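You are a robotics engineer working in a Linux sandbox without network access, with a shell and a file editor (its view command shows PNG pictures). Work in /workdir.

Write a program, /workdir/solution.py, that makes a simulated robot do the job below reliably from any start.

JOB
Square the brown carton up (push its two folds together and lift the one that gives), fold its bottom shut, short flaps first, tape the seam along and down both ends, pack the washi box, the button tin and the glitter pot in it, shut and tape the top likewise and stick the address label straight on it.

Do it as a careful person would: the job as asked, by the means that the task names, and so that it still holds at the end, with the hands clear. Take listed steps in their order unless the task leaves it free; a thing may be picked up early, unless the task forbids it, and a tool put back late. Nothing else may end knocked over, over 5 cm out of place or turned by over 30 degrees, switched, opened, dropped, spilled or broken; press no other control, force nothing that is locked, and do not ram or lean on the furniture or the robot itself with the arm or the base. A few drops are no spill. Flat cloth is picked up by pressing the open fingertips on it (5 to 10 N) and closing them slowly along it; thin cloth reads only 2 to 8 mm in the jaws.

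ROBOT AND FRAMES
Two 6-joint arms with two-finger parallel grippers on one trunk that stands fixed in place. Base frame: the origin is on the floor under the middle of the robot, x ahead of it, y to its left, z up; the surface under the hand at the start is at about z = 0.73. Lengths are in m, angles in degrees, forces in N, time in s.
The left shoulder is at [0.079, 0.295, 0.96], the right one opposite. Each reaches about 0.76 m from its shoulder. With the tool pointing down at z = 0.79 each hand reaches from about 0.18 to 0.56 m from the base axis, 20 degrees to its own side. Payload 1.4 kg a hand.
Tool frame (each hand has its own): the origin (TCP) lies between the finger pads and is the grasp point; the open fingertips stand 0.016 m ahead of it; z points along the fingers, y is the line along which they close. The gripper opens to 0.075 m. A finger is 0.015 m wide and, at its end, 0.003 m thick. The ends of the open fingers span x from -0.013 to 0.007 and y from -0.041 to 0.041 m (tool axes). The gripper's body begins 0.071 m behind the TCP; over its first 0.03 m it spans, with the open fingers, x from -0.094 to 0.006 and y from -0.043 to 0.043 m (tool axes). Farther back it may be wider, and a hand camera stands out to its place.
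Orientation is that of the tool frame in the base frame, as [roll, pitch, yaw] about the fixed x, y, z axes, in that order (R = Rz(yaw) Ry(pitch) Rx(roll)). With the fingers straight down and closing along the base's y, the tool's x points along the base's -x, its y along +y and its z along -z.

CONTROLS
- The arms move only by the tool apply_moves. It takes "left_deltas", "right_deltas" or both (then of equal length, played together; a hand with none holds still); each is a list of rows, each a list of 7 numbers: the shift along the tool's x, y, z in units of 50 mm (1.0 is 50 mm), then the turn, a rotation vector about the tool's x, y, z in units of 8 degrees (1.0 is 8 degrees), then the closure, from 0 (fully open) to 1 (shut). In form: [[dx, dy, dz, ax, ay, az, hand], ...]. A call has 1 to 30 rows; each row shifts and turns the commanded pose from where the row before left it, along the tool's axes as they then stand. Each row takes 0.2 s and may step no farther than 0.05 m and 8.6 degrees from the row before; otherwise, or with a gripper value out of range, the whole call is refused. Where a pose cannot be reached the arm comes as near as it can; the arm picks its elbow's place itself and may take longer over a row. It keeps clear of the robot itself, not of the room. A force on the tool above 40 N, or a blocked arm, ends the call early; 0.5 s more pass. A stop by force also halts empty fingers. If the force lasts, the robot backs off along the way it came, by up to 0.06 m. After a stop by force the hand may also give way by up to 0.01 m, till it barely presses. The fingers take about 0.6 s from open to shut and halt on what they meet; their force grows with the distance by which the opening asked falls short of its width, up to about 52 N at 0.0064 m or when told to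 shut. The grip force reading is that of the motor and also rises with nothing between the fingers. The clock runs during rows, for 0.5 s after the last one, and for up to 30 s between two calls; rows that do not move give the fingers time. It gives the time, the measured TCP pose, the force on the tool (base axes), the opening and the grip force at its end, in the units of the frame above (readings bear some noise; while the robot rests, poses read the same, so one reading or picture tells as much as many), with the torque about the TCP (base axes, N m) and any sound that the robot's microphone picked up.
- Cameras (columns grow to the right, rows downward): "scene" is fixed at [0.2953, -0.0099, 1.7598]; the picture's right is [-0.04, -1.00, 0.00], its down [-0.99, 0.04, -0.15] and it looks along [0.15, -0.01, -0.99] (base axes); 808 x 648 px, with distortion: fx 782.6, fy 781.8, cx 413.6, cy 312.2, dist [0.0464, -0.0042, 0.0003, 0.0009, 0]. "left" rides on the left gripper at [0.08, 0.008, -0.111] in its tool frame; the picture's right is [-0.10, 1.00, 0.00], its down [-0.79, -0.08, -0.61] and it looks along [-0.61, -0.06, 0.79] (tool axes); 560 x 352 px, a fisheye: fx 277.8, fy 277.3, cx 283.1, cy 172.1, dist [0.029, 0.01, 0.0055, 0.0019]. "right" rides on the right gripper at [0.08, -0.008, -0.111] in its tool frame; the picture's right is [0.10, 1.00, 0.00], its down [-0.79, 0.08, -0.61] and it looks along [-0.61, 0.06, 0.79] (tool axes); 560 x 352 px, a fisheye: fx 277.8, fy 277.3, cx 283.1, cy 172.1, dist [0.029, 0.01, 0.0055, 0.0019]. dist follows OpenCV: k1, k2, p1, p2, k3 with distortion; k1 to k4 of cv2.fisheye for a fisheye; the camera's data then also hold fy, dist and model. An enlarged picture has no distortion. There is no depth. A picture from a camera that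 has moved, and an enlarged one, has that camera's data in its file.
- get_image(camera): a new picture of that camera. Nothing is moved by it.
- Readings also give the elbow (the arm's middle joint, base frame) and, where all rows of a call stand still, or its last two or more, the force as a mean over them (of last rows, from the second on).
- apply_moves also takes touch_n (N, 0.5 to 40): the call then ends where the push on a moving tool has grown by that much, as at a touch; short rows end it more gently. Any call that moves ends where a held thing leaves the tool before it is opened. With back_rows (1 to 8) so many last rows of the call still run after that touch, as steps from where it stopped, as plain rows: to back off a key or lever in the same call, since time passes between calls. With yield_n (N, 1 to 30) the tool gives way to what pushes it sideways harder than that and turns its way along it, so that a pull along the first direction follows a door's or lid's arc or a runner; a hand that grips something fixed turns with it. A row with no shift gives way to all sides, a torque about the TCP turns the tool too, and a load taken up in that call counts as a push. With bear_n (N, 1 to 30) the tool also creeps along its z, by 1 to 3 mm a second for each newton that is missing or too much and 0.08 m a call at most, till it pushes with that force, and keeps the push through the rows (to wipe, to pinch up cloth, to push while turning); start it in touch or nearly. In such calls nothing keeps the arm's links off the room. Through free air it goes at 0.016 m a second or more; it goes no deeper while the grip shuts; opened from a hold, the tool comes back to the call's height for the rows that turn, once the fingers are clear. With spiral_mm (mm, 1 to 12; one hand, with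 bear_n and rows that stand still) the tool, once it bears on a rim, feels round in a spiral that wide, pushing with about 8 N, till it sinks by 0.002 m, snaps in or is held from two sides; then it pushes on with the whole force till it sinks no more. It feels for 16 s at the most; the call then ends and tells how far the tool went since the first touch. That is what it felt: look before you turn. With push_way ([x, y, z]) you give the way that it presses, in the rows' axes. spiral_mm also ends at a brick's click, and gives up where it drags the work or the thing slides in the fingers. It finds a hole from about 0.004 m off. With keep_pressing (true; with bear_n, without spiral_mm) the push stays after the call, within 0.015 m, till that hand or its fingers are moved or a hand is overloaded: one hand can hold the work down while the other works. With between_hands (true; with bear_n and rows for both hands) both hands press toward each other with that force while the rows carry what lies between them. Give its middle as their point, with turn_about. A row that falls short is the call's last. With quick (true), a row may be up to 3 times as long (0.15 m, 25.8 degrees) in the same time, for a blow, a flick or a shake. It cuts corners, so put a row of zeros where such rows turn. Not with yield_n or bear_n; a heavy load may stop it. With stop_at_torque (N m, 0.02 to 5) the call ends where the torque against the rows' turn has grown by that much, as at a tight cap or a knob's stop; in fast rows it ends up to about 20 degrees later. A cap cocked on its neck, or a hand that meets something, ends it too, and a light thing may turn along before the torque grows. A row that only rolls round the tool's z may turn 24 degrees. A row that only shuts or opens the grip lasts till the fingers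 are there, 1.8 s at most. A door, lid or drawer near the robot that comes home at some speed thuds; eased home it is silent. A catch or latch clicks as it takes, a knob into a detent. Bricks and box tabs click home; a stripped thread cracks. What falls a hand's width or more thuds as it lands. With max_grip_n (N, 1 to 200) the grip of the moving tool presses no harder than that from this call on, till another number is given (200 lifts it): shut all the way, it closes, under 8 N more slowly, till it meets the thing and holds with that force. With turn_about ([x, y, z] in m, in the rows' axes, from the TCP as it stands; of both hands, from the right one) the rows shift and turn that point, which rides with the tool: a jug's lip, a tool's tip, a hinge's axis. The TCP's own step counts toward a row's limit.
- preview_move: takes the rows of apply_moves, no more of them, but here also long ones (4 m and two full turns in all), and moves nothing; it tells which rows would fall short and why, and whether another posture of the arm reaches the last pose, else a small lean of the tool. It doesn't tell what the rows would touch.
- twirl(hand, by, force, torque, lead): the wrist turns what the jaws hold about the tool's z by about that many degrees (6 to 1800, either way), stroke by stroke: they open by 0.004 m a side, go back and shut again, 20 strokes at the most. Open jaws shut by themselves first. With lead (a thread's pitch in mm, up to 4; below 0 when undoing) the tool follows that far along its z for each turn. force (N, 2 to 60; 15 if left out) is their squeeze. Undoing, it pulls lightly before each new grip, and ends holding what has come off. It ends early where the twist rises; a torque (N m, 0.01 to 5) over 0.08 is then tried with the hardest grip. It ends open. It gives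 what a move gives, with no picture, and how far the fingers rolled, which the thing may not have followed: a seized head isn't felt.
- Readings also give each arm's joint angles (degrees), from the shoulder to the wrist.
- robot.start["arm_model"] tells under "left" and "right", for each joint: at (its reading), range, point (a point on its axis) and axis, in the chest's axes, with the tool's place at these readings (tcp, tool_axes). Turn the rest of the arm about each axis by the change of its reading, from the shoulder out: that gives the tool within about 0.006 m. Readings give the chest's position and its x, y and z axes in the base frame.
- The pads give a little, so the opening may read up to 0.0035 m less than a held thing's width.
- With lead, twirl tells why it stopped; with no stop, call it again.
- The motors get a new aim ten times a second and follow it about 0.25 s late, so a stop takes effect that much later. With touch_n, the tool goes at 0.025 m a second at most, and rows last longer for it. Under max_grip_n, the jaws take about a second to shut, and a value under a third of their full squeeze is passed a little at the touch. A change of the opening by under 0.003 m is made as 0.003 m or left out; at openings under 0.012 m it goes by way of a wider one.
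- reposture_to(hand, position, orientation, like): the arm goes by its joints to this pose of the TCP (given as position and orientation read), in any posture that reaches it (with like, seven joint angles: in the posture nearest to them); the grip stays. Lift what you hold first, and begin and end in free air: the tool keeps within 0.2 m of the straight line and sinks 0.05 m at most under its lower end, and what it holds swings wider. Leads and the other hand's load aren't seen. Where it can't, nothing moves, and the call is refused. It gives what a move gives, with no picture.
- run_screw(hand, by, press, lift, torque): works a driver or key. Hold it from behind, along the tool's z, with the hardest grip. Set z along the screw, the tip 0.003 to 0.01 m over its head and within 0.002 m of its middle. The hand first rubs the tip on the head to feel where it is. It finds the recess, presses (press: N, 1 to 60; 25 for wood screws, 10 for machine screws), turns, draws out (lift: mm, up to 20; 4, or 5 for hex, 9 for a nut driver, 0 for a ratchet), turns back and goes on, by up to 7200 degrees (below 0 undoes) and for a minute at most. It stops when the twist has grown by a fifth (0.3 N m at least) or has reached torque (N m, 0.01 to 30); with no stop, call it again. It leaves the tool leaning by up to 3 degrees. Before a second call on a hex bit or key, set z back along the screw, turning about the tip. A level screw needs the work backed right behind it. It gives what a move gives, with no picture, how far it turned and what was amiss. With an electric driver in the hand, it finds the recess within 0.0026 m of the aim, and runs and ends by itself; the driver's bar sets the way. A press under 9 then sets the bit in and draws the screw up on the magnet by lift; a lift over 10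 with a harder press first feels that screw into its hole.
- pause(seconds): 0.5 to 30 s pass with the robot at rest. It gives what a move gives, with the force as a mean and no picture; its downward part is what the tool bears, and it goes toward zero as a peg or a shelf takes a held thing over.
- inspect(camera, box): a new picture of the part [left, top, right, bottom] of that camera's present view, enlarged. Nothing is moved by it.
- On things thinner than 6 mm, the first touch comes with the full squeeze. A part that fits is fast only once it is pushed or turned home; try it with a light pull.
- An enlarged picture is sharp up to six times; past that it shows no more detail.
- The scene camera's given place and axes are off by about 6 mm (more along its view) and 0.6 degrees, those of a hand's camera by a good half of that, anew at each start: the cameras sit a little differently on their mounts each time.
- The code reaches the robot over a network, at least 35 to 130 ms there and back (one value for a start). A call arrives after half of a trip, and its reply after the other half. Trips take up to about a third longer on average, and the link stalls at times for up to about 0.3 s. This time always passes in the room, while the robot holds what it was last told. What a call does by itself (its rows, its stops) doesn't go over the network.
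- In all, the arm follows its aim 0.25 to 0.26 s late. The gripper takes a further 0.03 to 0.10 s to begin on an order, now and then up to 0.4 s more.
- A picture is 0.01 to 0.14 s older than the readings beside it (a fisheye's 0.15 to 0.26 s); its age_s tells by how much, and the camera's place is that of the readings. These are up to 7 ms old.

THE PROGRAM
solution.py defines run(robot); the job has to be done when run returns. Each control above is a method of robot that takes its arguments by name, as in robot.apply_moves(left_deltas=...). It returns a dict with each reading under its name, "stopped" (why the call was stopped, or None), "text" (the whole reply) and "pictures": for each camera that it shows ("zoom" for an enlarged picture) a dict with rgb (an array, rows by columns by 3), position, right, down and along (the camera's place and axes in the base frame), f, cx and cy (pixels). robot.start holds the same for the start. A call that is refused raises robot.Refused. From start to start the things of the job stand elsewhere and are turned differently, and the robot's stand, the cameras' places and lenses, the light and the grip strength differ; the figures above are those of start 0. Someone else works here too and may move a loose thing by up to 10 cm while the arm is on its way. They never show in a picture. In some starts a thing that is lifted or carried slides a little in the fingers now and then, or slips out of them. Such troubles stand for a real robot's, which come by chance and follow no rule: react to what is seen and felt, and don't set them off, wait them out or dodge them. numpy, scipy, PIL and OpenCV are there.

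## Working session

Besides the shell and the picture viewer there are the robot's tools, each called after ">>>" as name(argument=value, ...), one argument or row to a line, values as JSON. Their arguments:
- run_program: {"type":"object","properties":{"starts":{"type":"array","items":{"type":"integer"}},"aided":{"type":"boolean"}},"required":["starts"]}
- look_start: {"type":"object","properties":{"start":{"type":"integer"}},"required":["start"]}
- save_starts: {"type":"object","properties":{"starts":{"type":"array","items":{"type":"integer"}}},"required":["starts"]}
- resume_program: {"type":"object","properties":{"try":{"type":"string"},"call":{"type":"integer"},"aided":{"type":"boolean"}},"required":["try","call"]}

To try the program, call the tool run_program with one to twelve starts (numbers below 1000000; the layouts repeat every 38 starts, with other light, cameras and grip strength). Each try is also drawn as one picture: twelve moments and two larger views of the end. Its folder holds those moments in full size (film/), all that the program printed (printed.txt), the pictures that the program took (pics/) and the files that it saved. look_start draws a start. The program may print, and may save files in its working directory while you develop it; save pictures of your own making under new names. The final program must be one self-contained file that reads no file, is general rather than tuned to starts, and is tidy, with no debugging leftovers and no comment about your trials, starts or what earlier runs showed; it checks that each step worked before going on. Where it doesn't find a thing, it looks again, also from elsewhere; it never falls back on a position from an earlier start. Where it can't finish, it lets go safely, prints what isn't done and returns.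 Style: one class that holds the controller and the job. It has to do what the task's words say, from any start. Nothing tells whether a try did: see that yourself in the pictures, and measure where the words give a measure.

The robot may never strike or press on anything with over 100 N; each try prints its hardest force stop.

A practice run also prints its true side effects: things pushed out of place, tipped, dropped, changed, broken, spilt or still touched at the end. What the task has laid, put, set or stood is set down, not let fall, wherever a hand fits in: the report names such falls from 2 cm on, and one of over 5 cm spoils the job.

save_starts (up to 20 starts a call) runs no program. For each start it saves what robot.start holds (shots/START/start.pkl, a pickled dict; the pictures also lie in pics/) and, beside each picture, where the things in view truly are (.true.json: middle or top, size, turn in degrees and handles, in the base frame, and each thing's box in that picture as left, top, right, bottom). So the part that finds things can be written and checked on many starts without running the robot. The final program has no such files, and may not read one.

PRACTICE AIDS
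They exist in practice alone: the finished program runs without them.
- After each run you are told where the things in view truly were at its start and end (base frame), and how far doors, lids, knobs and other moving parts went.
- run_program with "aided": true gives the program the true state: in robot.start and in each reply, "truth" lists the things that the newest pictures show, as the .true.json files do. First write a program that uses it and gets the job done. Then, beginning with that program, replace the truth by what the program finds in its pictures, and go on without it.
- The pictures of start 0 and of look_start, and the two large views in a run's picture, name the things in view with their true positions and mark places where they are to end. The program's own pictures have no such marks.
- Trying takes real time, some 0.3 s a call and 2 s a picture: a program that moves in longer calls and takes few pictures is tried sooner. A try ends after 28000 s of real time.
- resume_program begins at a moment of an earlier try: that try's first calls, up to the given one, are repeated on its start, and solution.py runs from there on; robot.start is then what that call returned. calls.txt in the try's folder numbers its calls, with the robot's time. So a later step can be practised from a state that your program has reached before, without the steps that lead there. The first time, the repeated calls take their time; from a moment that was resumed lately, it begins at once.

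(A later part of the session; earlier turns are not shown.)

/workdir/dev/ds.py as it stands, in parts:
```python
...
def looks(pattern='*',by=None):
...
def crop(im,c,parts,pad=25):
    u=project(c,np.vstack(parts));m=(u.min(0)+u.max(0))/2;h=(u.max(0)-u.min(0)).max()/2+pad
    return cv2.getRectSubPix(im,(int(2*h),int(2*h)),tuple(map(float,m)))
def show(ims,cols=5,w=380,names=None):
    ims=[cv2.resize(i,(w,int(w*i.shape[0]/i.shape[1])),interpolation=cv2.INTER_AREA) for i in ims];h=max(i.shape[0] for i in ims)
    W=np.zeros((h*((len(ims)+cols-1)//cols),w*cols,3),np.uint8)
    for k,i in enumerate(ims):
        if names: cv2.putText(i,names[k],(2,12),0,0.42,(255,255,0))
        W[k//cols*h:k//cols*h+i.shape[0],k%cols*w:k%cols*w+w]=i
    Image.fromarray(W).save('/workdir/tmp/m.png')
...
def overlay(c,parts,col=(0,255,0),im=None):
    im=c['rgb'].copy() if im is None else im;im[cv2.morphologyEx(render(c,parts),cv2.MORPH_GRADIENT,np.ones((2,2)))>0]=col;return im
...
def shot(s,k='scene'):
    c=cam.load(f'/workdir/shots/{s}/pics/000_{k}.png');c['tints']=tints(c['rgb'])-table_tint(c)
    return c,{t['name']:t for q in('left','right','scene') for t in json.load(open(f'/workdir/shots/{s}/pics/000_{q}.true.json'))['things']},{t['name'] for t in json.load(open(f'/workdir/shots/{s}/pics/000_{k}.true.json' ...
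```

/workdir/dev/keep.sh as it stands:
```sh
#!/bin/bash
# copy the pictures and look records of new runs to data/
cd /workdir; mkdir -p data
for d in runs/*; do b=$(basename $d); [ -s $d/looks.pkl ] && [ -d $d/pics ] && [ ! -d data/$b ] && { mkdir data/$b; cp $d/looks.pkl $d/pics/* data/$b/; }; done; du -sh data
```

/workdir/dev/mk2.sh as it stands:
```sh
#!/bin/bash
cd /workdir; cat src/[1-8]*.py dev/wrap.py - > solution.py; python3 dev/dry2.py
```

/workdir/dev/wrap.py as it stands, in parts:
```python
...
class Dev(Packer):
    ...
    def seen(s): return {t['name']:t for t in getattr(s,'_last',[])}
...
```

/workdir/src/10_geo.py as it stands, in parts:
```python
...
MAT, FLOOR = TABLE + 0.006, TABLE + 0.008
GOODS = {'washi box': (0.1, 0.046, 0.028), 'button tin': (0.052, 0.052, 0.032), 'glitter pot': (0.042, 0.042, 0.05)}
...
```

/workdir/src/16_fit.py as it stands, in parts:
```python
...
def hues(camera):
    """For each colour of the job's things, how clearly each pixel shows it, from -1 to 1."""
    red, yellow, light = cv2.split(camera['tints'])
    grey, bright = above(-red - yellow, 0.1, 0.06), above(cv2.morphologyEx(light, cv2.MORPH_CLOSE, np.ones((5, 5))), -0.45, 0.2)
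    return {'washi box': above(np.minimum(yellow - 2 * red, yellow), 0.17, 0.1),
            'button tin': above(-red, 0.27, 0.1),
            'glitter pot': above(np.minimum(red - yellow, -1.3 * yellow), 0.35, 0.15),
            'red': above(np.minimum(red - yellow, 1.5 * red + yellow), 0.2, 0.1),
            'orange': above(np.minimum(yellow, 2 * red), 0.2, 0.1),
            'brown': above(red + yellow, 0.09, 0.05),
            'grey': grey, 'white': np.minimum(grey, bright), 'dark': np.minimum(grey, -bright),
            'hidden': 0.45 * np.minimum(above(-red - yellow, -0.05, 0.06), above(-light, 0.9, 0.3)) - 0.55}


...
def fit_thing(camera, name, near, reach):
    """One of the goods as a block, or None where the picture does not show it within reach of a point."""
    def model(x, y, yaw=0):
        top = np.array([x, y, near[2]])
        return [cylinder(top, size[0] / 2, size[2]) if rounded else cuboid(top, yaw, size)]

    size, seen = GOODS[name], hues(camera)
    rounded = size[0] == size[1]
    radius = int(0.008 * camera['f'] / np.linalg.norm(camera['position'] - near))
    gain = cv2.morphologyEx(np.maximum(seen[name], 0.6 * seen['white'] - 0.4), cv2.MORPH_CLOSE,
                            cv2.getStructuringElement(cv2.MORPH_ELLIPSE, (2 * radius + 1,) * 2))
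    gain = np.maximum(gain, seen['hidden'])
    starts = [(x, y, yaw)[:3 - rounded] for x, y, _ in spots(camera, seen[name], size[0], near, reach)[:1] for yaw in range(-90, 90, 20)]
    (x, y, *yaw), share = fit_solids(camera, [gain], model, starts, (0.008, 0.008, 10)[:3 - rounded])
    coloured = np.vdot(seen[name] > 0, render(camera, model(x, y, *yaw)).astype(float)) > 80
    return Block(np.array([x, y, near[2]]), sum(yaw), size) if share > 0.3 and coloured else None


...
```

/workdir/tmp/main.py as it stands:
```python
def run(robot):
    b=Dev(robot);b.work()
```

```bash
cd /workdir && cat > tmp/a.py <<'E'
exec(open('/workdir/dev/ds.py').read())
f0=fit_solids
def fit_solids(*a):
    global Q,G,P;r=f0(*a);Q=round(float(r[1]),2);G=a[1][0];P=a[2](*r[0]);return r
R=[]
for s in range(0,58):
    c,T,S=shot(s)
    n='washi box'
    if n not in S: continue
    b=fit_thing(c,n,np.r_[T[n]['centre'][:2],MAT+.028]+[.03,.03,0],.25);e=np.linalg.norm((P[0].mean(0)-T[n]['centre'])[:2]);R.append((Q,s,round(e*1000),crop(overlay(c,P),c,P,10),crop(np.dstack([np.uint8(127+127*G)]*3),c,P,10)))
R.sort(key=lambda r:r[0]);print([r[:3] for r in R])
show([i for r in R[:18] for i in r[3:]],12,150,[str(r[:2]) for r in R[:18] for i in(0,1)])
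E
OMP_NUM_THREADS=1 python3 tmp/a.py
```

```text
[(-0.44, 32, 35), (-0.41, 8, 12), (-0.38, 38, 29), (-0.3, 50, 10), (-0.26, 1, 30), (-0.24, 17, 381), (-0.24, 20, 38), (-0.17, 44, 18), (-0.16, 18, 57), (-0.16, 56, 45), (-0.11, 39, 9), (-0.11, 55, 23), (-0.1, 14, 300), (-0.1, 45, 217), (-0.09, 25, 4), (-0.05, 29, 22), (0.0, 19, 185), (0.03, 2, 10), (0.05, 52, 8), (0.06, 51, 1), (0.07, 7, 10), (0.11, 9, 4), (0.11, 43, 9), (0.11, 47, 5), (0.12, 0, 8), (0.12, 41, 13), (0.12, 46, 3), (0.13, 16, 11), (0.13, 31, 18), (0.14, 57, 17), (0.16, 15, 12), (0.18, 30, 15), (0.19, 12, 149), (0.19, 54, 136), (0.2, 37, 336), (0.21, 4, 27), (0.22, 11, 27), (0.22, 13, 20), (0.22, 36, 32), (0.22, 48, 12), (0.22, 49, 23), (0.22, 53, 10), (0.24, 34, 11), (0.25, 23, 20), (0.26, 10, 6), (0.27, 3, 19), (0.27, 5, 11), (0.27, 35, 7), (0.29, 42, 10), (0.3, 21, 4), (0.31, 26, 9), (0.32, 40, 14), (0.33, 6, 8), (0.33, 33, 10), (0.35, 27, 7), (0.36, 28, 8), (0.37, 24, 23), (0.42, 22, 9)]
```

View /workdir/tmp/m.png

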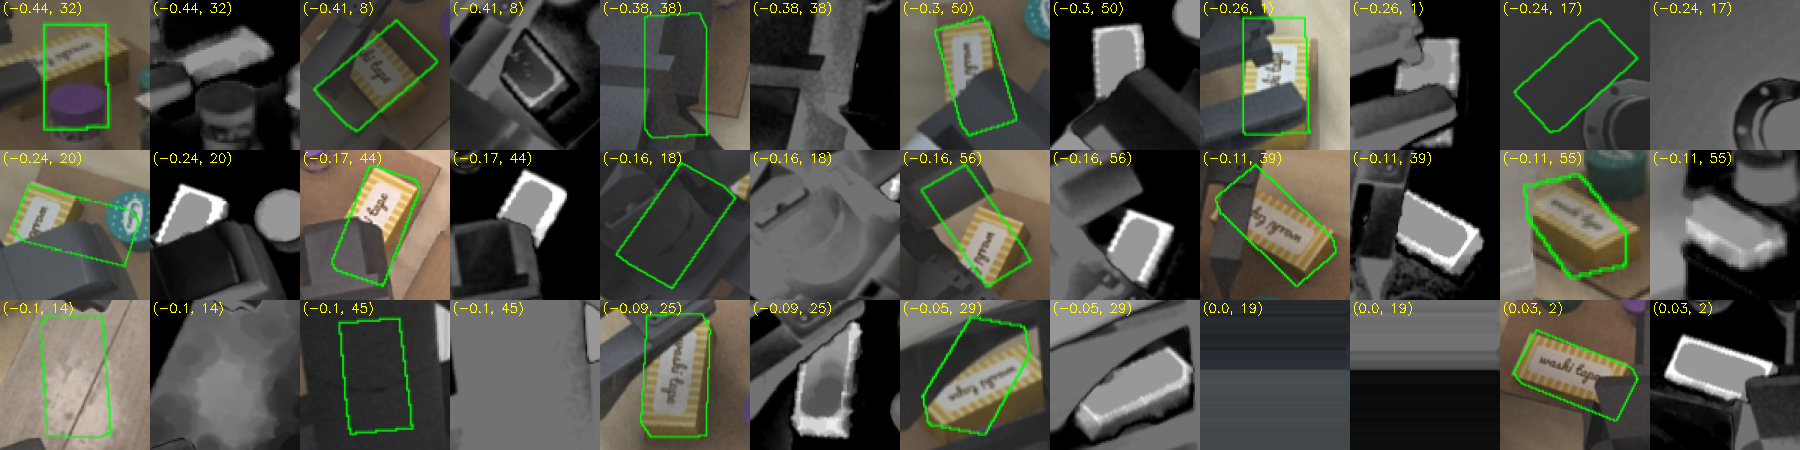

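```bash
cd /workdir && cat > dev/sub.py <<'E'
def sub(f,a,b,n=1):
    f='/workdir/'+(f if '/' in f else [p for p in __import__('glob').glob('/workdir/src/'+f+'*')][0][9:])
    s=open(f).read();assert a in s,(f,a[:80]);open(f,'w').write(s.replace(a,b) if n==0 else s.replace(a,b,n))
def cut(f,a,b,new):
    f='/workdir/'+(f if '/' in f else [p for p in __import__('glob').glob('/workdir/src/'+f+'*')][0][9:])
    s=open(f).read();i=s.index(a);j=s.index(b,i+1) if b else len(s);open(f,'w').write(s[:i]+new+s[j:])
E
python3 - <<'E'
exec(open('/workdir/dev/sub.py').read())
cut('16','    radius = int(0.008','    starts = [(x, y, yaw)[:3','''    radius = int(0.4 * size[1] * camera['f'] / np.linalg.norm(camera['position'] - near))
    filled = cv2.morphologyEx(seen[name], cv2.MORPH_CLOSE, cv2.getStructuringElement(cv2.MORPH_ELLIPSE, (2 * radius + 1,) * 2))
    gain = np.max([filled, 0.6 * seen['white'] - 0.4, seen['hidden']], axis=0)
''')
E
cat > tmp/a.py <<'E'
exec(open('/workdir/dev/ds.py').read())
f0=fit_solids
def fit_solids(*a):
    global Q,G,P;r=f0(*a);Q=round(float(r[1]),2);G=a[1][0];P=a[2](*r[0]);return r
ims=[]
for d in looks('07*','find_goods'):
    c,T=d['camera'],d['all'];t0=time.time()
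    for n in GOODS:
        b=fit_thing(c,n,np.r_[T[n]['centre'][:2],MAT+GOODS[n][2]]+[.03,.03,0],.25);print(Q,np.round((P[0].mean(0)-T[n]['centre'])[:2]*1000).astype(int),end=' ')
        if n[0]=='w': ims+=[crop(overlay(c,P),c,P,10),crop(np.dstack([np.uint8(127+127*G)]*3),c,P,10)]
    print(round(time.time()-t0,1))
show(ims,8,150)
E
OMP_NUM_THREADS=1 python3 tmp/a.py
```

```text
0.7 [ 7 14] 0.69 [ 8 14] 0.5 [ 9 16] 0.5
0.64 [-7 -2] 0.65 [-9 -2] 0.47 [-9 -2] 0.5
-0.03 [8 4] 0.65 [7 2] 0.52 [7 2] 0.5
0.12 [-16 -11] 0.47 [-16 -16] 0.45 [-14 -13] 0.5
0.7 [ 7 13] 0.69 [ 8 14] 0.5 [ 9 16] 0.5
0.51 [-7  9] 0.69 [-6 10] 0.47 [-6 10] 0.5
0.77 [ 6 -6] 0.73 [ 7 -6] 0.47 [ 6 -7] 0.5
0.64 [-7 -2] 0.65 [-9 -2] 0.47 [-9 -2] 0.5
```

View /workdir/tmp/m.png

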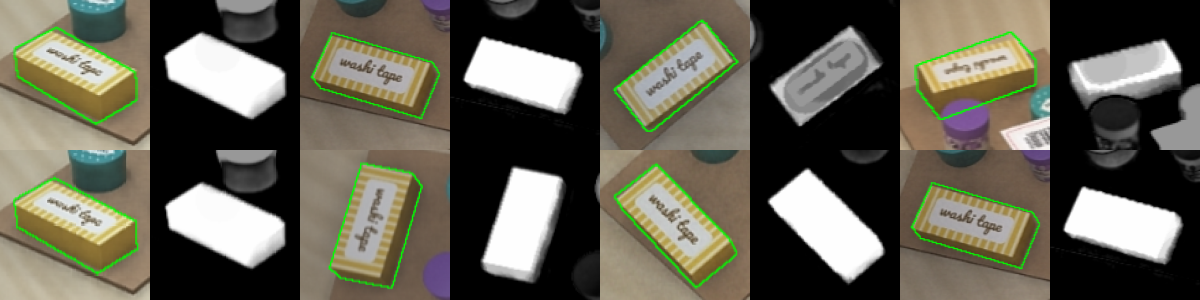

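```bash
cd /workdir && python3 - <<'E'
exec(open('/workdir/dev/sub.py').read())
sub('16',"yellow), 0.17, 0.1)","yellow), 0.15, 0.08)")
sub('16',"share > 0.3 and coloured","share > 0.15 and coloured")
E
export OMP_NUM_THREADS=1; python3 tmp/a.py | cut -c1-14 | tr '\n' ' '; S=12 dev/mk2.sh < tmp/main.py | grep -v eased
```

```text
0.76 [ 7 14] 0 0.7 [-9 -1] 0. 0.12 [9 1] 0.6 0.32 [-14 -10] 0.76 [ 7 14] 0 0.59 [-6 10] 0 0.81 [ 6 -6] 0 0.7 [-9 -1] 0. label ('left', (20, 0, 1), 20, array([ 0.435, -0.21 ,  0.73 ]), np.float64(195.0), -1)
dry ok 505 calls 1098 s
```

>>> run_program(
  starts=[22,13,5,0,12,18],
  aided=true,
)

```text
start 22: the program ran to its end; ended at 979 s after 481 calls; force stops 4, the hardest at 49 N; side effects: none; picture: runs/081_start22/film.png
truly, at the start (base frame, m): brown carton middle [0.484, -0.094, 0.732], turned -91.0 degrees; washi box middle [0.57, 0.227, 0.75], turned -108.0 degrees; brown carton inside top [0.442, -0.094, 0.813], turned -91.0 degrees; button tin middle [0.664, 0.248, 0.752], turned -95.0 degrees; glitter pot middle [0.641, 0.162, 0.761], turned -105.0 degrees; address label middle [0.765, 0.175, 0.811], turned -105.0 degrees; brown carton left bottom flap middle [0.4, -0.063, 0.738], turned to 0.0 degrees (shut 90.0, open 0.0); brown carton front bottom flap middle [0.395, -0.093, 0.732], turned to 0.0 degrees (shut 90.0, open 0.0); brown carton back bottom flap middle [0.393, -0.253, 0.741], turned to 0.0 degrees (shut 90.0, open 0.0); brown carton left wall middle [0.485, -0.064, 0.738], turned to 2.0 degrees (shut 90.0, open 0.0); brown carton back wall middle [0.482, -0.254, 0.741], turned to 178.0 degrees (shut 90.0, open 0.0); brown carton left top flap middle [0.57, -0.065, 0.738],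 turned to 0.0 degrees (shut 90.0, open 0.0); brown carton front top flap middle [0.573, -0.095, 0.732], turned to 0.0 degrees (shut 90.0, open 0.0); brown carton back top flap middle [0.571, -0.255, 0.741], turned to 0.0 degrees (shut 90.0, open 0.0)
truly, at the end (base frame, m): brown carton middle [0.378, -0.327, 0.78], turned 119.0 degrees; washi box middle [0.443, -0.349, 0.751], turned 108.0 degrees; button tin middle [0.664, 0.248, 0.752], turned -95.0 degrees; glitter pot middle [0.641, 0.162, 0.761], turned -105.0 degrees; address label middle [0.765, 0.175, 0.811], turned -105.0 degrees; brown carton front top flap middle [0.378, -0.327, 0.869], turned to -1.2 degrees (shut 90.0, open 0.0); brown carton left top flap middle [0.504, -0.386, 0.865], turned to -0.2 degrees (shut 90.0, open 0.0); brown carton back top flap middle [0.522, -0.248, 0.869], turned to -0.4 degrees (shut 90.0, open 0.0); brown carton right top flap middle [0.405, -0.206, 0.86], turned to 27.3 degrees (shut 90.0, open 0.0); brown carton left wall middle [0.504, -0.386, 0.78], turned to 90.0 degrees (shut 90.0, open 0.0); brown carton back wall middle [0.522, -0.248, 0.78], turned to 90.0 degrees (shut 90.0, open 0.0); brown carton right wall middle [0.396, -0.19, 0.78], turned to 90.0 degrees (shut 90.0, open 0.0); brown carton left bottom flap middle [0.484, -0.35, 0.736], turned to 89.9 degrees (shut 90.0, open 0.0); brown carton front bottom flap middle [0.414, -0.307, 0.732], turned to 90.2 degrees (shut 90.0, open 0.0); brown carton back bottom flap middle [0.486, -0.268, 0.732], turned to 90.2 degrees (shut 90.0, open 0.0); brown carton right bottom flap middle [0.416, -0.225, 0.736], turned to 89.9 degrees (shut 90.0, open 0.0)
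truly, parts that move: brown carton left bottom flap turns from 90 (shut) to 0 (open) degrees: 0 at the start, 0 to 132.1 on the way, 89.9 at the end; brown carton front bottom flap turns from 90 (shut) to 0 (open) degrees: 0 at the start, -1.5 to 90.3 on the way, 90.2 at the end; brown carton back bottom flap turns from 90 (shut) to 0 (open) degrees: 0 at the start, -18.5 to 90.3 on the way, 90.2 at the end; brown carton left wall turns from 90 (shut) to 0 (open) degrees: 2 at the start, 2 to 135 on the way, 90 at the end; brown carton back wall turns from 90 (shut) to 0 (open) degrees: 178 at the start, 45 to 178 on the way, 90 at the end; brown carton left top flap turns from 90 (shut) to 0 (open) degrees: 0 at the start, -0.2 to 0 on the way, -0.2 at the end; brown carton front top flap turns from 90 (shut) to 0 (open) degrees: 0 at the start, -12.1 to 10.1 on the way, -1.2 at the end; brown carton back top flap turns from 90 (shut) to 0 (open) degrees: 0 at the start, -5.6 to 5.2 on the way, -0.4 at the end
Stopped because a pose was out of reach. Not done: pack goods, close top, stick label, put gun back

start 13: the program ran to its end; ended at 847 s after 424 calls; force stops 0; side effects: none; picture: runs/081_start13/film.png
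truly, at the start (base frame, m): brown carton middle [0.43, -0.195, 0.732], turned -97.0 degrees; washi box middle [0.442, 0.074, 0.75], turned -70.0 degrees; brown carton inside top [0.388, -0.189, 0.813], turned -97.0 degrees; button tin middle [0.503, 0.149, 0.752], turned -57.0 degrees; glitter pot middle [0.538, 0.066, 0.761], turned -67.0 degrees; address label middle [0.628, 0.153, 0.811], turned -67.0 degrees; brown carton left bottom flap middle [0.349, -0.154, 0.738], turned to 0.0 degrees (shut 90.0, open 0.0); brown carton front bottom flap middle [0.342, -0.184, 0.732], turned to 0.0 degrees (shut 90.0, open 0.0); brown carton left wall middle [0.434, -0.165, 0.738], turned to 2.0 degrees (shut 90.0, open 0.0); brown carton back bottom flap middle [0.322, -0.342, 0.741], turned to 0.0 degrees (shut 90.0, open 0.0); brown carton left top flap middle [0.518, -0.175, 0.738], turned to 0.0 degrees (shut 90.0, open 0.0); card mat middle [0.562, 0.125, 0.733], turned -67.0 degrees; brown carton front top flap middle [0.518, -0.206, 0.732], turned to 0.0 degrees (shut 90.0, open 0.0); brown carton back wall middle [0.41, -0.353, 0.741], turned to 178.0 degrees (shut 90.0, open 0.0); brown carton right bottom flap middle [0.322, -0.373, 0.735], turned to -0.0 degrees (shut 90.0, open 0.0); brown carton right wall middle [0.407, -0.383, 0.735], turned to 2.0 degrees (shut 90.0, open 0.0)
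truly, at the end (base frame, m): brown carton middle [0.362, -0.347, 0.78], turned 92.0 degrees; washi box middle [0.411, -0.123, 0.744], turned 120.0 degrees; brown carton inside top [0.444, -0.345, 0.738], turned 92.0 degrees; button tin middle [0.503, 0.149, 0.752], turned -57.0 degrees; glitter pot middle [0.538, 0.066, 0.761], turned -67.0 degrees; address label middle [0.628, 0.153, 0.811], turned -67.0 degrees
truly, parts that move: brown carton left bottom flap turns from 90 (shut) to 0 (open) degrees: 0 at the start, 0 to 106.5 on the way, 90 at the end; brown carton front bottom flap turns from 90 (shut) to 0 (open) degrees: 0 at the start, -5.2 to 90.3 on the way, 90.2 at the end; brown carton left wall turns from 90 (shut) to 0 (open) degrees: 2 at the start, 2 to 134.8 on the way, 90.1 at the end; brown carton back bottom flap turns from 90 (shut) to 0 (open) degrees: 0 at the start, -17 to 90.3 on the way, 90.2 at the end; brown carton left top flap turns from 90 (shut) to 0 (open) degrees: 0 at the start, 0 to 0 on the way, 0 at the end; brown carton front top flap turns from 90 (shut) to 0 (open) degrees: 0 at the start, -5 to 8.3 on the way, 0.8 at the end; brown carton back wall turns from 90 (shut) to 0 (open) degrees: 178 at the start, 45.2 to 178 on the way, 89.9 at the end; brown carton right bottom flap turns from 90 (shut) to 0 (open) degrees: -0 at the start, -0 to 117.2 on the way, 90 at the end
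Stopped because the washi box is not in the carton. Not done: pack goods, close top, stick label, put gun back

start 5: the program ran to its end; ended at 465 s after 223 calls; force stops 0; side effects: none; picture: runs/081_start5/film.png
truly, at the start (base frame, m): brown carton middle [0.417, -0.164, 0.732], turned -106.0 degrees; washi box middle [0.311, 0.07, 0.75], turned -56.0 degrees; brown carton inside top [0.377, -0.153, 0.813], turned -106.0 degrees; button tin middle [0.353, 0.157, 0.752], turned -43.0 degrees; glitter pot middle [0.406, 0.084, 0.761], turned -53.0 degrees; address label middle [0.473, 0.19, 0.811], turned -53.0 degrees; brown carton left bottom flap middle [0.343, -0.112, 0.738], turned to 0.0 degrees (shut 90.0, open 0.0); brown carton front bottom flap middle [0.332, -0.14, 0.732], turned to 0.0 degrees (shut 90.0, open 0.0); brown carton left wall middle [0.425, -0.135, 0.738], turned to 2.0 degrees (shut 90.0, open 0.0); card mat middle [0.416, 0.147, 0.733], turned -53.0 degrees; brown carton left top flap middle [0.507, -0.158, 0.738], turned to 0.0 degrees (shut 90.0, open 0.0); brown carton back bottom flap middle [0.288, -0.294, 0.741], turned to 0.0 degrees (shut 90.0, open 0.0); brown carton back wall middle [0.374, -0.318, 0.741], turned to 178.0 degrees (shut 90.0, open 0.0); brown carton front top flap middle [0.503, -0.188, 0.732], turned to 0.0 degrees (shut 90.0, open 0.0); label feeder middle [0.494, 0.206, 0.773], turned -53.0 degrees; brown carton back top flap middle [0.459, -0.342, 0.741], turned to 0.0 degrees (shut 90.0, open 0.0)
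truly, at the end (base frame, m): brown carton middle [0.523, -0.167, 0.859], turned 104.0 degrees; washi box middle [0.311, 0.07, 0.75], turned -56.0 degrees; brown carton inside top [0.444, -0.187, 0.901], turned 104.0 degrees; button tin middle [0.353, 0.157, 0.752], turned -43.0 degrees; glitter pot middle [0.406, 0.084, 0.761], turned -53.0 degrees; address label middle [0.473, 0.19, 0.811], turned -53.0 degrees; label feeder middle [0.494, 0.206, 0.773], turned -53.0 degrees; card mat middle [0.416, 0.147, 0.733], turned -53.0 degrees; brown carton right wall middle [0.416, -0.078, 0.859], turned to 89.5 degrees (shut 90.0, open 0.0); brown carton right bottom flap middle [0.426, -0.118, 0.903], turned to 90.0 degrees (shut 90.0, open 0.0)
truly, parts that move: brown carton left bottom flap turns from 90 (shut) to 0 (open) degrees: 0 at the start, 0 to 119.9 on the way, 90 at the end; brown carton front bottom flap turns from 90 (shut) to 0 (open) degrees: 0 at the start, -0.1 to 90.3 on the way, 90.3 at the end; brown carton left wall turns from 90 (shut) to 0 (open) degrees: 2 at the start, 2 to 135 on the way, 89.5 at the end; brown carton left top flap turns from 90 (shut) to 0 (open) degrees: 0 at the start, 0 to 1.3 on the way, 1.3 at the end; brown carton back bottom flap turns from 90 (shut) to 0 (open) degrees: 0 at the start, -18.8 to 90.3 on the way, 90.2 at the end; brown carton back wall turns from 90 (shut) to 0 (open) degrees: 178 at the start, 45 to 178 on the way, 90.5 at the end; brown carton front top flap turns from 90 (shut) to 0 (open) degrees: 0 at the start, -9.2 to 11.7 on the way, 0.8 at the end; brown carton back top flap turns from 90 (shut) to 0 (open) degrees: 0 at the start, -5.3 to 10.7 on the way, -0.7 at the end
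Stopped because the tape gun was not found. Not done: close bottom, turn carton over, pack goods, close top, stick label, put gun back

start 0: the program ran to its end; ended at 696 s after 340 calls; force stops 0; side effects: none; picture: runs/081_start0/film.png
truly, at the start (base frame, m): brown carton middle [0.472, -0.069, 0.732], turned -83.0 degrees; washi box middle [0.386, 0.161, 0.75], turned -55.0 degrees; brown carton inside top [0.43, -0.075, 0.813], turned -83.0 degrees; button tin middle [0.426, 0.249, 0.752], turned -42.0 degrees; glitter pot middle [0.481, 0.178, 0.761], turned -52.0 degrees; address label middle [0.546, 0.285, 0.811], turned -52.0 degrees; brown carton left bottom flap middle [0.384, -0.05, 0.738], turned to 0.0 degrees (shut 90.0, open 0.0); brown carton front bottom flap middle [0.384, -0.081, 0.732], turned to 0.0 degrees (shut 90.0, open 0.0); brown carton left wall middle [0.468, -0.04, 0.738], turned to 2.0 degrees (shut 90.0, open 0.0); card mat middle [0.489, 0.241, 0.733], turned -52.0 degrees; brown carton back bottom flap middle [0.404, -0.239, 0.741], turned to 0.0 degrees (shut 90.0, open 0.0); brown carton back wall middle [0.492, -0.228, 0.741], turned to 178.0 degrees (shut 90.0, open 0.0); label feeder middle [0.566, 0.301, 0.773], turned -52.0 degrees; brown carton left top flap middle [0.553, -0.029, 0.738], turned to 0.0 degrees (shut 90.0, open 0.0); brown carton front top flap middle [0.56, -0.058, 0.732], turned to 0.0 degrees (shut 90.0, open 0.0); brown carton back top flap middle [0.581, -0.217, 0.741], turned to 0.0 degrees (shut 90.0, open 0.0)
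truly, at the end (base frame, m): brown carton middle [0.581, -0.136, 0.859], turned 102.0 degrees; washi box middle [0.386, 0.161, 0.75], turned -55.0 degrees; brown carton inside top [0.501, -0.153, 0.901], turned 102.0 degrees; button tin middle [0.426, 0.249, 0.752], turned -42.0 degrees; glitter pot middle [0.481, 0.178, 0.761], turned -52.0 degrees; address label middle [0.546, 0.285, 0.811], turned -52.0 degrees; card mat middle [0.489, 0.241, 0.733], turned -52.0 degrees; label feeder middle [0.566, 0.301, 0.773], turned -52.0 degrees; brown carton right wall middle [0.477, -0.042, 0.859], turned to 88.7 degrees (shut 90.0, open 0.0)
truly, parts that move: brown carton left bottom flap turns from 90 (shut) to 0 (open) degrees: 0 at the start, 0 to 119.6 on the way, 90 at the end; brown carton front bottom flap turns from 90 (shut) to 0 (open) degrees: 0 at the start, 0 to 90.3 on the way, 90.3 at the end; brown carton left wall turns from 90 (shut) to 0 (open) degrees: 2 at the start, 2 to 135 on the way, 88.7 at the end; brown carton back bottom flap turns from 90 (shut) to 0 (open) degrees: 0 at the start, -17.5 to 90.3 on the way, 90.3 at the end; brown carton back wall turns from 90 (shut) to 0 (open) degrees: 178 at the start, 45 to 178 on the way, 91.3 at the end; brown carton left top flap turns from 90 (shut) to 0 (open) degrees: 0 at the start, 0 to 0 on the way, 0 at the end; brown carton front top flap turns from 90 (shut) to 0 (open) degrees: 0 at the start, -7 to 14.7 on the way, 1.2 at the end; brown carton back top flap turns from 90 (shut) to 0 (open) degrees: 0 at the start, -4.7 to 10.9 on the way, -0.2 at the end
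Stopped because taping did not work. Not done: close bottom, turn carton over, pack goods, close top, stick label, put gun back

start 12: the program ran to its end; ended at 289 s after 180 calls; force stops 2, the hardest at 54 N; side effects: goods board was pushed out of place; picture: runs/081_start12/film.png
truly, at the start (base frame, m): washi box middle [0.477, 0.251, 0.75], turned -173.0 degrees; brown carton inside top [0.391, -0.195, 0.813], turned -90.0 degrees; button tin middle [0.536, 0.175, 0.752], turned -160.0 degrees; glitter pot middle [0.447, 0.16, 0.761], turned -170.0 degrees; address label middle [0.511, 0.052, 0.811], turned -170.0 degrees; brown carton left bottom flap middle [0.349, -0.165, 0.738], turned to 0.0 degrees (shut 90.0, open 0.0); brown carton front bottom flap middle [0.345, -0.195, 0.732], turned to 0.0 degrees (shut 90.0, open 0.0); brown carton left wall middle [0.434, -0.165, 0.738], turned to 2.0 degrees (shut 90.0, open 0.0); label feeder middle [0.515, 0.027, 0.773], turned -170.0 degrees; brown carton back bottom flap middle [0.345, -0.355, 0.741], turned to 0.0 degrees (shut 90.0, open 0.0); brown carton left top flap middle [0.519, -0.165, 0.738], turned to 0.0 degrees (shut 90.0, open 0.0); card mat middle [0.499, 0.123, 0.733], turned -170.0 degrees; brown carton front top flap middle [0.522, -0.195, 0.732], turned to 0.0 degrees (shut 90.0, open 0.0); brown carton back wall middle [0.434, -0.355, 0.741], turned to 178.0 degrees (shut 90.0, open 0.0); brown carton right bottom flap middle [0.349, -0.385, 0.735], turned to -0.0 degrees (shut 90.0, open 0.0); brown carton right wall middle [0.434, -0.385, 0.735], turned to 2.0 degrees (shut 90.0, open 0.0)
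truly, at the end (base frame, m): washi box middle [0.538, 0.349, 0.75], turned 175.0 degrees; brown carton inside top [0.394, -0.048, 0.814], turned -92.0 degrees; button tin middle [0.58, 0.262, 0.752], turned -172.0 degrees; glitter pot middle [0.49, 0.265, 0.761], turned 178.0 degrees; address label middle [0.534, 0.148, 0.811], turned 178.0 degrees; brown carton left bottom flap middle [0.353, 0.0, 0.783], turned to 1.1 degrees (shut 90.0, open 0.0); label feeder middle [0.533, 0.122, 0.773], turned 178.0 degrees; card mat middle [0.534, 0.219, 0.733], turned 178.0 degrees; brown carton left wall middle [0.438, -0.002, 0.783], turned to 36.2 degrees (shut 90.0, open 0.0)
truly, parts that move: brown carton left bottom flap turns from 90 (shut) to 0 (open) degrees: 0 at the start, 0 to 3.8 on the way, 1.1 at the end; brown carton front bottom flap turns from 90 (shut) to 0 (open) degrees: 0 at the start, 0 to 1.1 on the way, 0.7 at the end; brown carton left wall turns from 90 (shut) to 0 (open) degrees: 2 at the start, 2 to 90.1 on the way, 36.2 at the end; brown carton back bottom flap turns from 90 (shut) to 0 (open) degrees: 0 at the start, 0 to 0.1 on the way, 0.1 at the end; brown carton left top flap turns from 90 (shut) to 0 (open) degrees: 0 at the start, 0 to 1.5 on the way, 1.5 at the end; brown carton front top flap turns from 90 (shut) to 0 (open) degrees: 0 at the start, 0 to 0.1 on the way, 0.1 at the end; brown carton back wall turns from 90 (shut) to 0 (open) degrees: 178 at the start, 89.9 to 178 on the way, 143.8 at the end; brown carton right bottom flap turns from 90 (shut) to 0 (open) degrees: -0 at the start, -0 to -0 on the way, -0 at the end
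Stopped because squaring the carton did not work. Not done: open carton, close bottom, turn carton over, pack goods, close top, stick label, put gun back

start 18: the program ran to its end; ended at 614 s after 331 calls; force stops 0; side effects: none; picture: runs/081_start18/film.png
truly, at the start (base frame, m): brown carton middle [0.516, -0.13, 0.732], turned -99.0 degrees; washi box middle [0.482, 0.313, 0.75], turned -162.0 degrees; brown carton inside top [0.475, -0.123, 0.813], turned -99.0 degrees; button tin middle [0.554, 0.25, 0.752], turned -149.0 degrees; glitter pot middle [0.47, 0.218, 0.761], turned -159.0 degrees; address label middle [0.553, 0.124, 0.811], turned -159.0 degrees; card mat middle [0.528, 0.192, 0.733], turned -159.0 degrees; label feeder middle [0.562, 0.1, 0.773], turned -159.0 degrees; brown carton left bottom flap middle [0.437, -0.086, 0.738], turned to 0.0 degrees (shut 90.0, open 0.0); brown carton front bottom flap middle [0.429, -0.115, 0.732], turned to 0.0 degrees (shut 90.0, open 0.0); brown carton back bottom flap middle [0.403, -0.273, 0.741], turned to 0.0 degrees (shut 90.0, open 0.0); brown carton left wall middle [0.521, -0.1, 0.738], turned to 2.0 degrees (shut 90.0, open 0.0); brown carton back wall middle [0.491, -0.288, 0.741], turned to 178.0 degrees (shut 90.0, open 0.0); brown carton left top flap middle [0.605, -0.114, 0.738], turned to 0.0 degrees (shut 90.0, open 0.0); brown carton front top flap middle [0.604, -0.144, 0.732], turned to 0.0 degrees (shut 90.0, open 0.0)
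truly, at the end (base frame, m): brown carton middle [0.37, -0.346, 0.78], turned 93.0 degrees; washi box middle [0.482, 0.314, 0.75], turned -162.0 degrees; brown carton inside top [0.451, -0.343, 0.738], turned 93.0 degrees; button tin middle [0.554, 0.251, 0.752], turned -149.0 degrees; glitter pot middle [0.47, 0.219, 0.761], turned -159.0 degrees; address label middle [0.554, 0.127, 0.811], turned -159.0 degrees; card mat middle [0.528, 0.193, 0.733], turned -159.0 degrees; label feeder middle [0.563, 0.103, 0.773], turned -159.0 degrees
truly, parts that move: brown carton left bottom flap turns from 90 (shut) to 0 (open) degrees: 0 at the start, 0 to 136.7 on the way, 90 at the end; brown carton front bottom flap turns from 90 (shut) to 0 (open) degrees: 0 at the start, -1.4 to 90.3 on the way, 90.3 at the end; brown carton back bottom flap turns from 90 (shut) to 0 (open) degrees: 0 at the start, -20.3 to 90.3 on the way, 90.3 at the end; brown carton left wall turns from 90 (shut) to 0 (open) degrees: 2 at the start, 2 to 128.3 on the way, 88.1 at the end; brown carton back wall turns from 90 (shut) to 0 (open) degrees: 178 at the start, 51.7 to 178 on the way, 91.9 at the end; brown carton left top flap turns from 90 (shut) to 0 (open) degrees: 0 at the start, -0.1 to 0 on the way, -0.1 at the end; brown carton front top flap turns from 90 (shut) to 0 (open) degrees: 0 at the start, -20.8 to 0.4 on the way, -6.8 at the end; brown carton back top flap turns from 90 (shut) to 0 (open) degrees: 0 at the start, -5.1 to 8.5 on the way, -0.8 at the end
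Stopped because the washi box is not in the carton. Not done: pack goods, close top, stick label, put gun back
```

```bash
cd /workdir; dev/keep.sh; for s in 22 13 5 0 12 18; do echo == $s $(dev/sm 081_start$s '^ eye'); dev/sm 081_start$s '^ carton' | sed -E 's/.*carton (.).*err/\1/; s/^ carton (.).*/\1?/' | tr -d '\n' | tr -s ' ' | cut -c1-420; echo; dev/sm 081_start$s 'taped|gun False|stopped|out of|recover' 130; done
```

```text
326M	data
== 22 eye [8 -8 0] edge 0.3560000000000002
L [7 -11] 0.6L [-1 -3] 0.5L [-2 -3] 0.0L [-2 11] -0.2B [2 -3] 1.5B [-1 -3] 2.1B [-2 1] 0.5B [-2 0] 0.7B [-2 -1] 0.7B [-2 -1] 0.7B [-2 1] 0.9B [-1 0] 0.8B [-2 -1] 1.0B [-2 0] 1.1B [-2 -1] 1.0B [-1 0] 0.8T [0 -4] -0.1T [0 -4] -0.3T [0 -4] -0.3T [-1 -4] 0.8T [-1 -3] 0.0T [-1 -3] 0.2T [-1 -3] 0.2T [-1 -3] 0.9T [-1 -3] 0.5

 taped True 0 [1.0, 0.89, 1.0]
 taped False 0 [1.0, 0.79, 0.64]
 taped False 0 [1.0, 0.78, 0.63]
 taped False 0 [1.0, 1.0, 1.0]
 taped True 0 [1.0, 1.0, 1.0]
406 821 draw_near:tr l [431 -399 941] e [6 -20 153] [-24 -12 0] F [-2 -1 4] o 0 m -6 stopped in row 3 (left hand): the force on th
 recover
407 823 recover:li l [427 -405 1027] e [-5 -6 -14] [1 0 -1] F [-1 -1 -2] o 0 m 2 
407 823 recover:li r [8 -598 1135] e [0 -2 -5] [-2 1 0] F [2 3 -3] o 74 m 9 
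420 851 draw_near:tr l [445 -383 919] e [7 -18 131] [-27 -6 1] F [-2 4 7] o 0 m 3 stopped in row 3 (left hand): the force on the t
 recover
421 853 recover:li l [444 -392 995] e [-1 -9 -23] [3 1 -1] F [1 -1 -2] o 0 m 6 
421 853 recover:li r [9 -603 1135] e [1 -7 -5] [-2 1 1] F [0 1 -2] o 74 m 9 
432 878 travel:sw l [501 -274 992] e [59 88 23] [17 -6 2] F [-2 3 1] o 0 m 6 left hand out of reach, approached as far as the arm 
 recover
433 880 recover:li l [501 -273 1084] e [0 1 -8] [0 1 0] F [6 -6 1] o 0 m 2 
433 880 recover:li r [9 -598 1132] e [1 -2 -8] [-1 2 1] F [0 1 -4] o 74 m 9 
446 908 draw_near:tr l [445 -386 913] e [3 -24 125] [-27 -5 0] F [-1 2 5] o 0 m 4 stopped in row 3 (left hand): the force on the t
 recover
447 909 recover:li l [445 -391 988] e [0 -5 -25] [3 2 -1] F [1 -1 -3] o 0 m 4 
447 909 recover:li r [8 -597 1131] e [0 -2 -9] [0 2 1] F [0 2 -4] o 74 m 9 
458 935 travel:sw l [469 -317 969] e [26 39 0] [10 -2 0] F [0 0 2] o 0 m 6 left hand out of reach, approached as far as the arm ca
 recover
459 936 recover:li l [471 -318 1062] e [2 -1 -7] [-1 1 0] F [4 -6 0] o 0 m 4 
459 936 recover:li r [6 -601 1133] e [-1 -5 -7] [-1 2 1] F [0 1 -2] o 74 m 9 
472 964 draw_near:tr l [445 -387 912] e [2 -30 124] [-27 -4 0] F [0 -1 8] o 0 m 5 stopped in row 3 (left hand): the force on the t
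 recover
473 966 recover:li l [443 -393 967] e [-2 -6 -46] [4 1 -1] F [0 0 -2] o 0 m 4 left hand out of reach, approached as far as the arm
473 966 recover:li r [9 -599 1132] e [1 -4 -8] [0 3 2] F [-1 2 -3] o 74 m 9 left hand out of reach, approached as far as the arm c
474 967 recover:li l [442 -395 1044] e [-1 -1 -22] [2 2 -2] F [2 -3 -2] o 0 m -1 left hand out of reach, approached as far as the 
474 967 recover:li r [8 -597 1232] e [-1 3 -1] [1 0 0] F [1 0 -4] o 74 m 5 left hand out of reach, approached as far as the arm ca
475 968 recover:li l [442 -393 1059] e [0 2 -85] [8 2 -1] F [0 -1 -2] o 0 m -16 left hand out of reach, approached as far as the a
475 968 recover:li r [8 -596 1256] e [0 1 -76] [16 0 0] F [1 1 -3] o 74 m 4 left hand out of reach, approached as far as the arm c
476 969 recover:li l [441 -392 1069] e [-1 1 -90] [8 2 -1] F [1 0 -2] o 0 m -18 left hand out of reach, approached as far as the a
476 969 recover:li r [8 -593 1278] e [0 3 -77] [18 0 0] F [1 1 -2] o 74 m 7 left hand out of reach, approached as far as the arm c
477 975 travel:sw r [475 -433 1041] e [15 -111 77] [-3 -22 -20] F [7 -20 15] o 73 m 16 right hand out of reach, approached as far 
 recover
478 976 recover:li l [451 -388 1045] e [10 4 -124] [12 7 1] F [-3 8 -10] o 0 m -19 left hand out of reach, approached as far as th
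478 976 recover:li r [475 -433 1060] e [0 0 -81] [0 4 -2] F [2 -14 7] o 73 m 5 left hand out of reach, approached as far as the ar
479 977 recover:li l [440 -382 1122] e [-10 7 -23] [-1 4 -1] F [-2 3 -6] o 0 m -15 left hand out of reach, approached as far as th
479 977 recover:li r [473 -428 1113] e [-1 5 -47] [7 5 -1] F [-3 -3 -1] o 74 m 6 left hand out of reach, approached as far as the 
480 978 recover:li l [437 -379 1139] e [-3 3 -83] [3 5 -2] F [-1 2 -4] o 0 m -26 left hand out of reach, approached as far as the 
480 978 recover:li r [470 -425 1132] e [-3 3 -81] [5 10 -4] F [4 -1 2] o 74 m 4 left hand out of reach, approached as far as the a
481 979 recover:li l [435 -375 1154] e [-2 4 -85] [4 3 -1] F [1 -2 2] o 0 m -28 left hand out of reach, approached as far as the a
481 979 recover:li r [470 -422 1153] e [0 3 -79] [7 11 -4] F [-1 0 -2] o 74 m 7 left hand out of reach, approached as far as the a
== 13 eye [7 11 0] edge 0.2560000000000001
L [7 8] 0.2L [1 -1] 0.2L [1 -1] -0.3L [1 -1] 0.0B [6 -13] 3.7B [1 -5] 1.0B [1 -1] 0.4B [0 -2] 0.7B [1 -1] 0.9B [1 -1] 0.9B [0 -1] 1.1B [1 0] -0.1B [1 -1] 0.5B [0 -1] 0.8B [0 -1] 0.2T [2 -3] -0.5T [1 -2] -0.6T [1 -2] -0.2T [1 -4] -0.3T [1 -3] -0.2T [1 -3] -0.1T [1 -3] -0.0T [1 -2] -0.2T [1 -2] -0.2T [0 -4] -0.3

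 taped False 0 [0.33, 0.5, 0.43]
 taped True -2 [1.0, 1.0, 1.0]
 taped False -3 [1.0, 0.67, 0.65]
 taped True -5 [1.0, 1.0, 1.0]
 recover
423 842 recover:li l [286 287 1143] e [7 -2 3] [0 -1 0] F [-1 -1 -3] o 0 m 4 
423 842 recover:li r [396 -115 1046] e [1 3 -6] [-1 -1 -1] F [1 1 -1] o 75 m 3 
== 5 eye [-7 5 0] edge 0.1960000000000001
L [-10 -4] 0.1L [-3 -9] 0.4L [-1 -8] -0.0L [-2 -6] -0.4B [-1 -7] 0.1B [1 -8] 0.4B [-1 -7] -0.3B [-1 -6] 0.2B [-1 -7] 0.3B [-2 -7] -0.0B [-2 -5] -0.2B [0 -6] 0.6B [-1 -6] 0.7

 taped True 0 [1.0, 1.0, 1.0]
200 416 tape_half:sw r [444 -342 981] e [-20 30 20] [19 14 -15] F [0 0 -1] o 0 m 32 stopped in row 17 (right hand): the held thing
 recover
201 418 recover:li l [408 -124 1044] e [12 -9 33] [-6 -7 -1] F [1 0 -2] o 75 m 38 
201 418 recover:li r [495 -493 1201] e [2 -2 5] [-1 -1 0] F [-2 4 -3] o 0 m 9 
 taped False 0 [0.19, 0.14, 0.02]
 gun False [306 -646] 23 0.0
 gun False [306 -646] 23 0.0
 gun False [306 -646] 23 -0.0
 gun False [306 -646] 23 0.05
 recover
222 462 recover:li l [425 -129 1044] e [13 -9 33] [-6 -7 -1] F [3 -2 -1] o 75 m 25 
222 462 recover:li r [420 -448 1097] e [0 2 -3] [1 1 1] F [2 -2 0] o 75 m 4 
== 0 eye [9 5 0] edge 0.31200000000000017
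L [6 6] 0.3L [-3 0] 0.6L [-2 2] -0.1L [-2 -32] 0.2B [-2 -1] 1.1B [-2 0] 1.8B [-1 0] 0.7B [-1 1] 0.5B [-1 0] 1.1B [-4 0] -0.2B [-3 4] 0.8B [-3 3] 1.5B [-2 3] 1.1B [-2 2] 1.1B [-1 2] 0.9B [-2 3] 1.1

 taped True 0 [1.0, 1.0, 1.0]
 taped False 0 [1.0, 0.55, 0.45]
 taped False 0 [1.0, 0.56, 0.46]
 taped False 0 [1.0, 0.7, 0.46]
 taped False 0 [1.0, 0.66, 0.47]
 recover
339 694 recover:li l [286 289 1141] e [6 1 1] [0 -2 -1] F [-1 1 -2] o 75 m 4 
339 694 recover:li r [6 -600 1138] e [-2 -4 -2] [-2 0 0] F [1 2 -3] o 75 m 9 
== 12 eye [-10 -4 0] edge 0.23600000000000013
L?L?L?L [-1 -2] -0.0L?L?L?

168 267 square_up:sh l [426 71 767] e [-6 -1 23] [-2 2 0] F [-4 6 10] o 0 m 61 stopped in row 1 (left hand): the force on the tool
168 267 square_up:sh r [430 -343 749] e [1 -1 5] [0 0 0] F [2 -2 -3] o 0 m 41 stopped in row 1 (left hand): the force on the tool 
 recover
169 269 recover:li l [431 69 859] e [5 -1 -8] [0 -1 0] F [2 1 -3] o 0 m 52 
169 269 recover:li r [432 -345 848] e [3 -2 -2] [0 -1 0] F [1 0 -1] o 0 m 23 
175 280 square_up:sh l [425 67 766] e [-8 -3 22] [-3 2 -1] F [-5 5 11] o 0 m 61 stopped in row 1 (left hand): the force on the too
175 280 square_up:sh r [429 -344 750] e [1 -1 6] [-1 0 0] F [1 0 -3] o 0 m 42 stopped in row 1 (left hand): the force on the tool 
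 recover
176 282 recover:li l [428 65 856] e [3 -3 -10] [1 -1 0] F [0 0 -2] o 0 m 52 
176 282 recover:li r [432 -345 850] e [3 -1 0] [0 -1 0] F [1 -1 -2] o 0 m 23 
 recover
179 288 recover:li l [281 279 1138] e [2 -9 -2] [1 0 0] F [-2 1 -4] o 0 m 4 
179 288 recover:li r [7 -600 1144] e [-1 -4 4] [-1 0 0] F [1 2 -4] o 0 m 9 
== 18 eye [-2 8 0] edge 0.29600000000000015
L [-6 9] 0.4L [-2 1] -0.1L [-3 2] 0.3L [-5 -9] 0.3B [4 -13] 4.5B [-2 -3] 1.4B [-3 -3] 0.6B [-1 -2] 1.4B [-1 -2] 1.6B [-5 -2] -0.2B [-3 3] 1.4B [-2 3] 1.5B [-2 1] 1.4T [-4 3] -0.9T [-4 4] -1.0T [-3 4] -0.9T [-4 2] -1.3T [-3 3] 0.1T [-4 3] -0.2T [-4 3] -1.1T [-4 3] -0.9T [-4 3] -0.9T [-4 4] -1.1

 taped True 0 [1.0, 1.0, 1.0]
 taped True 0 [1.0, 1.0, 1.0]
 recover
330 612 recover:li l [468 309 986] e [8 0 1] [0 -2 0] F [-5 -1 -2] o 75 m 24 
330 612 recover:li r [6 -601 1140] e [-1 -6 0] [-2 0 0] F [0 2 -3] o 0 m 9 
```

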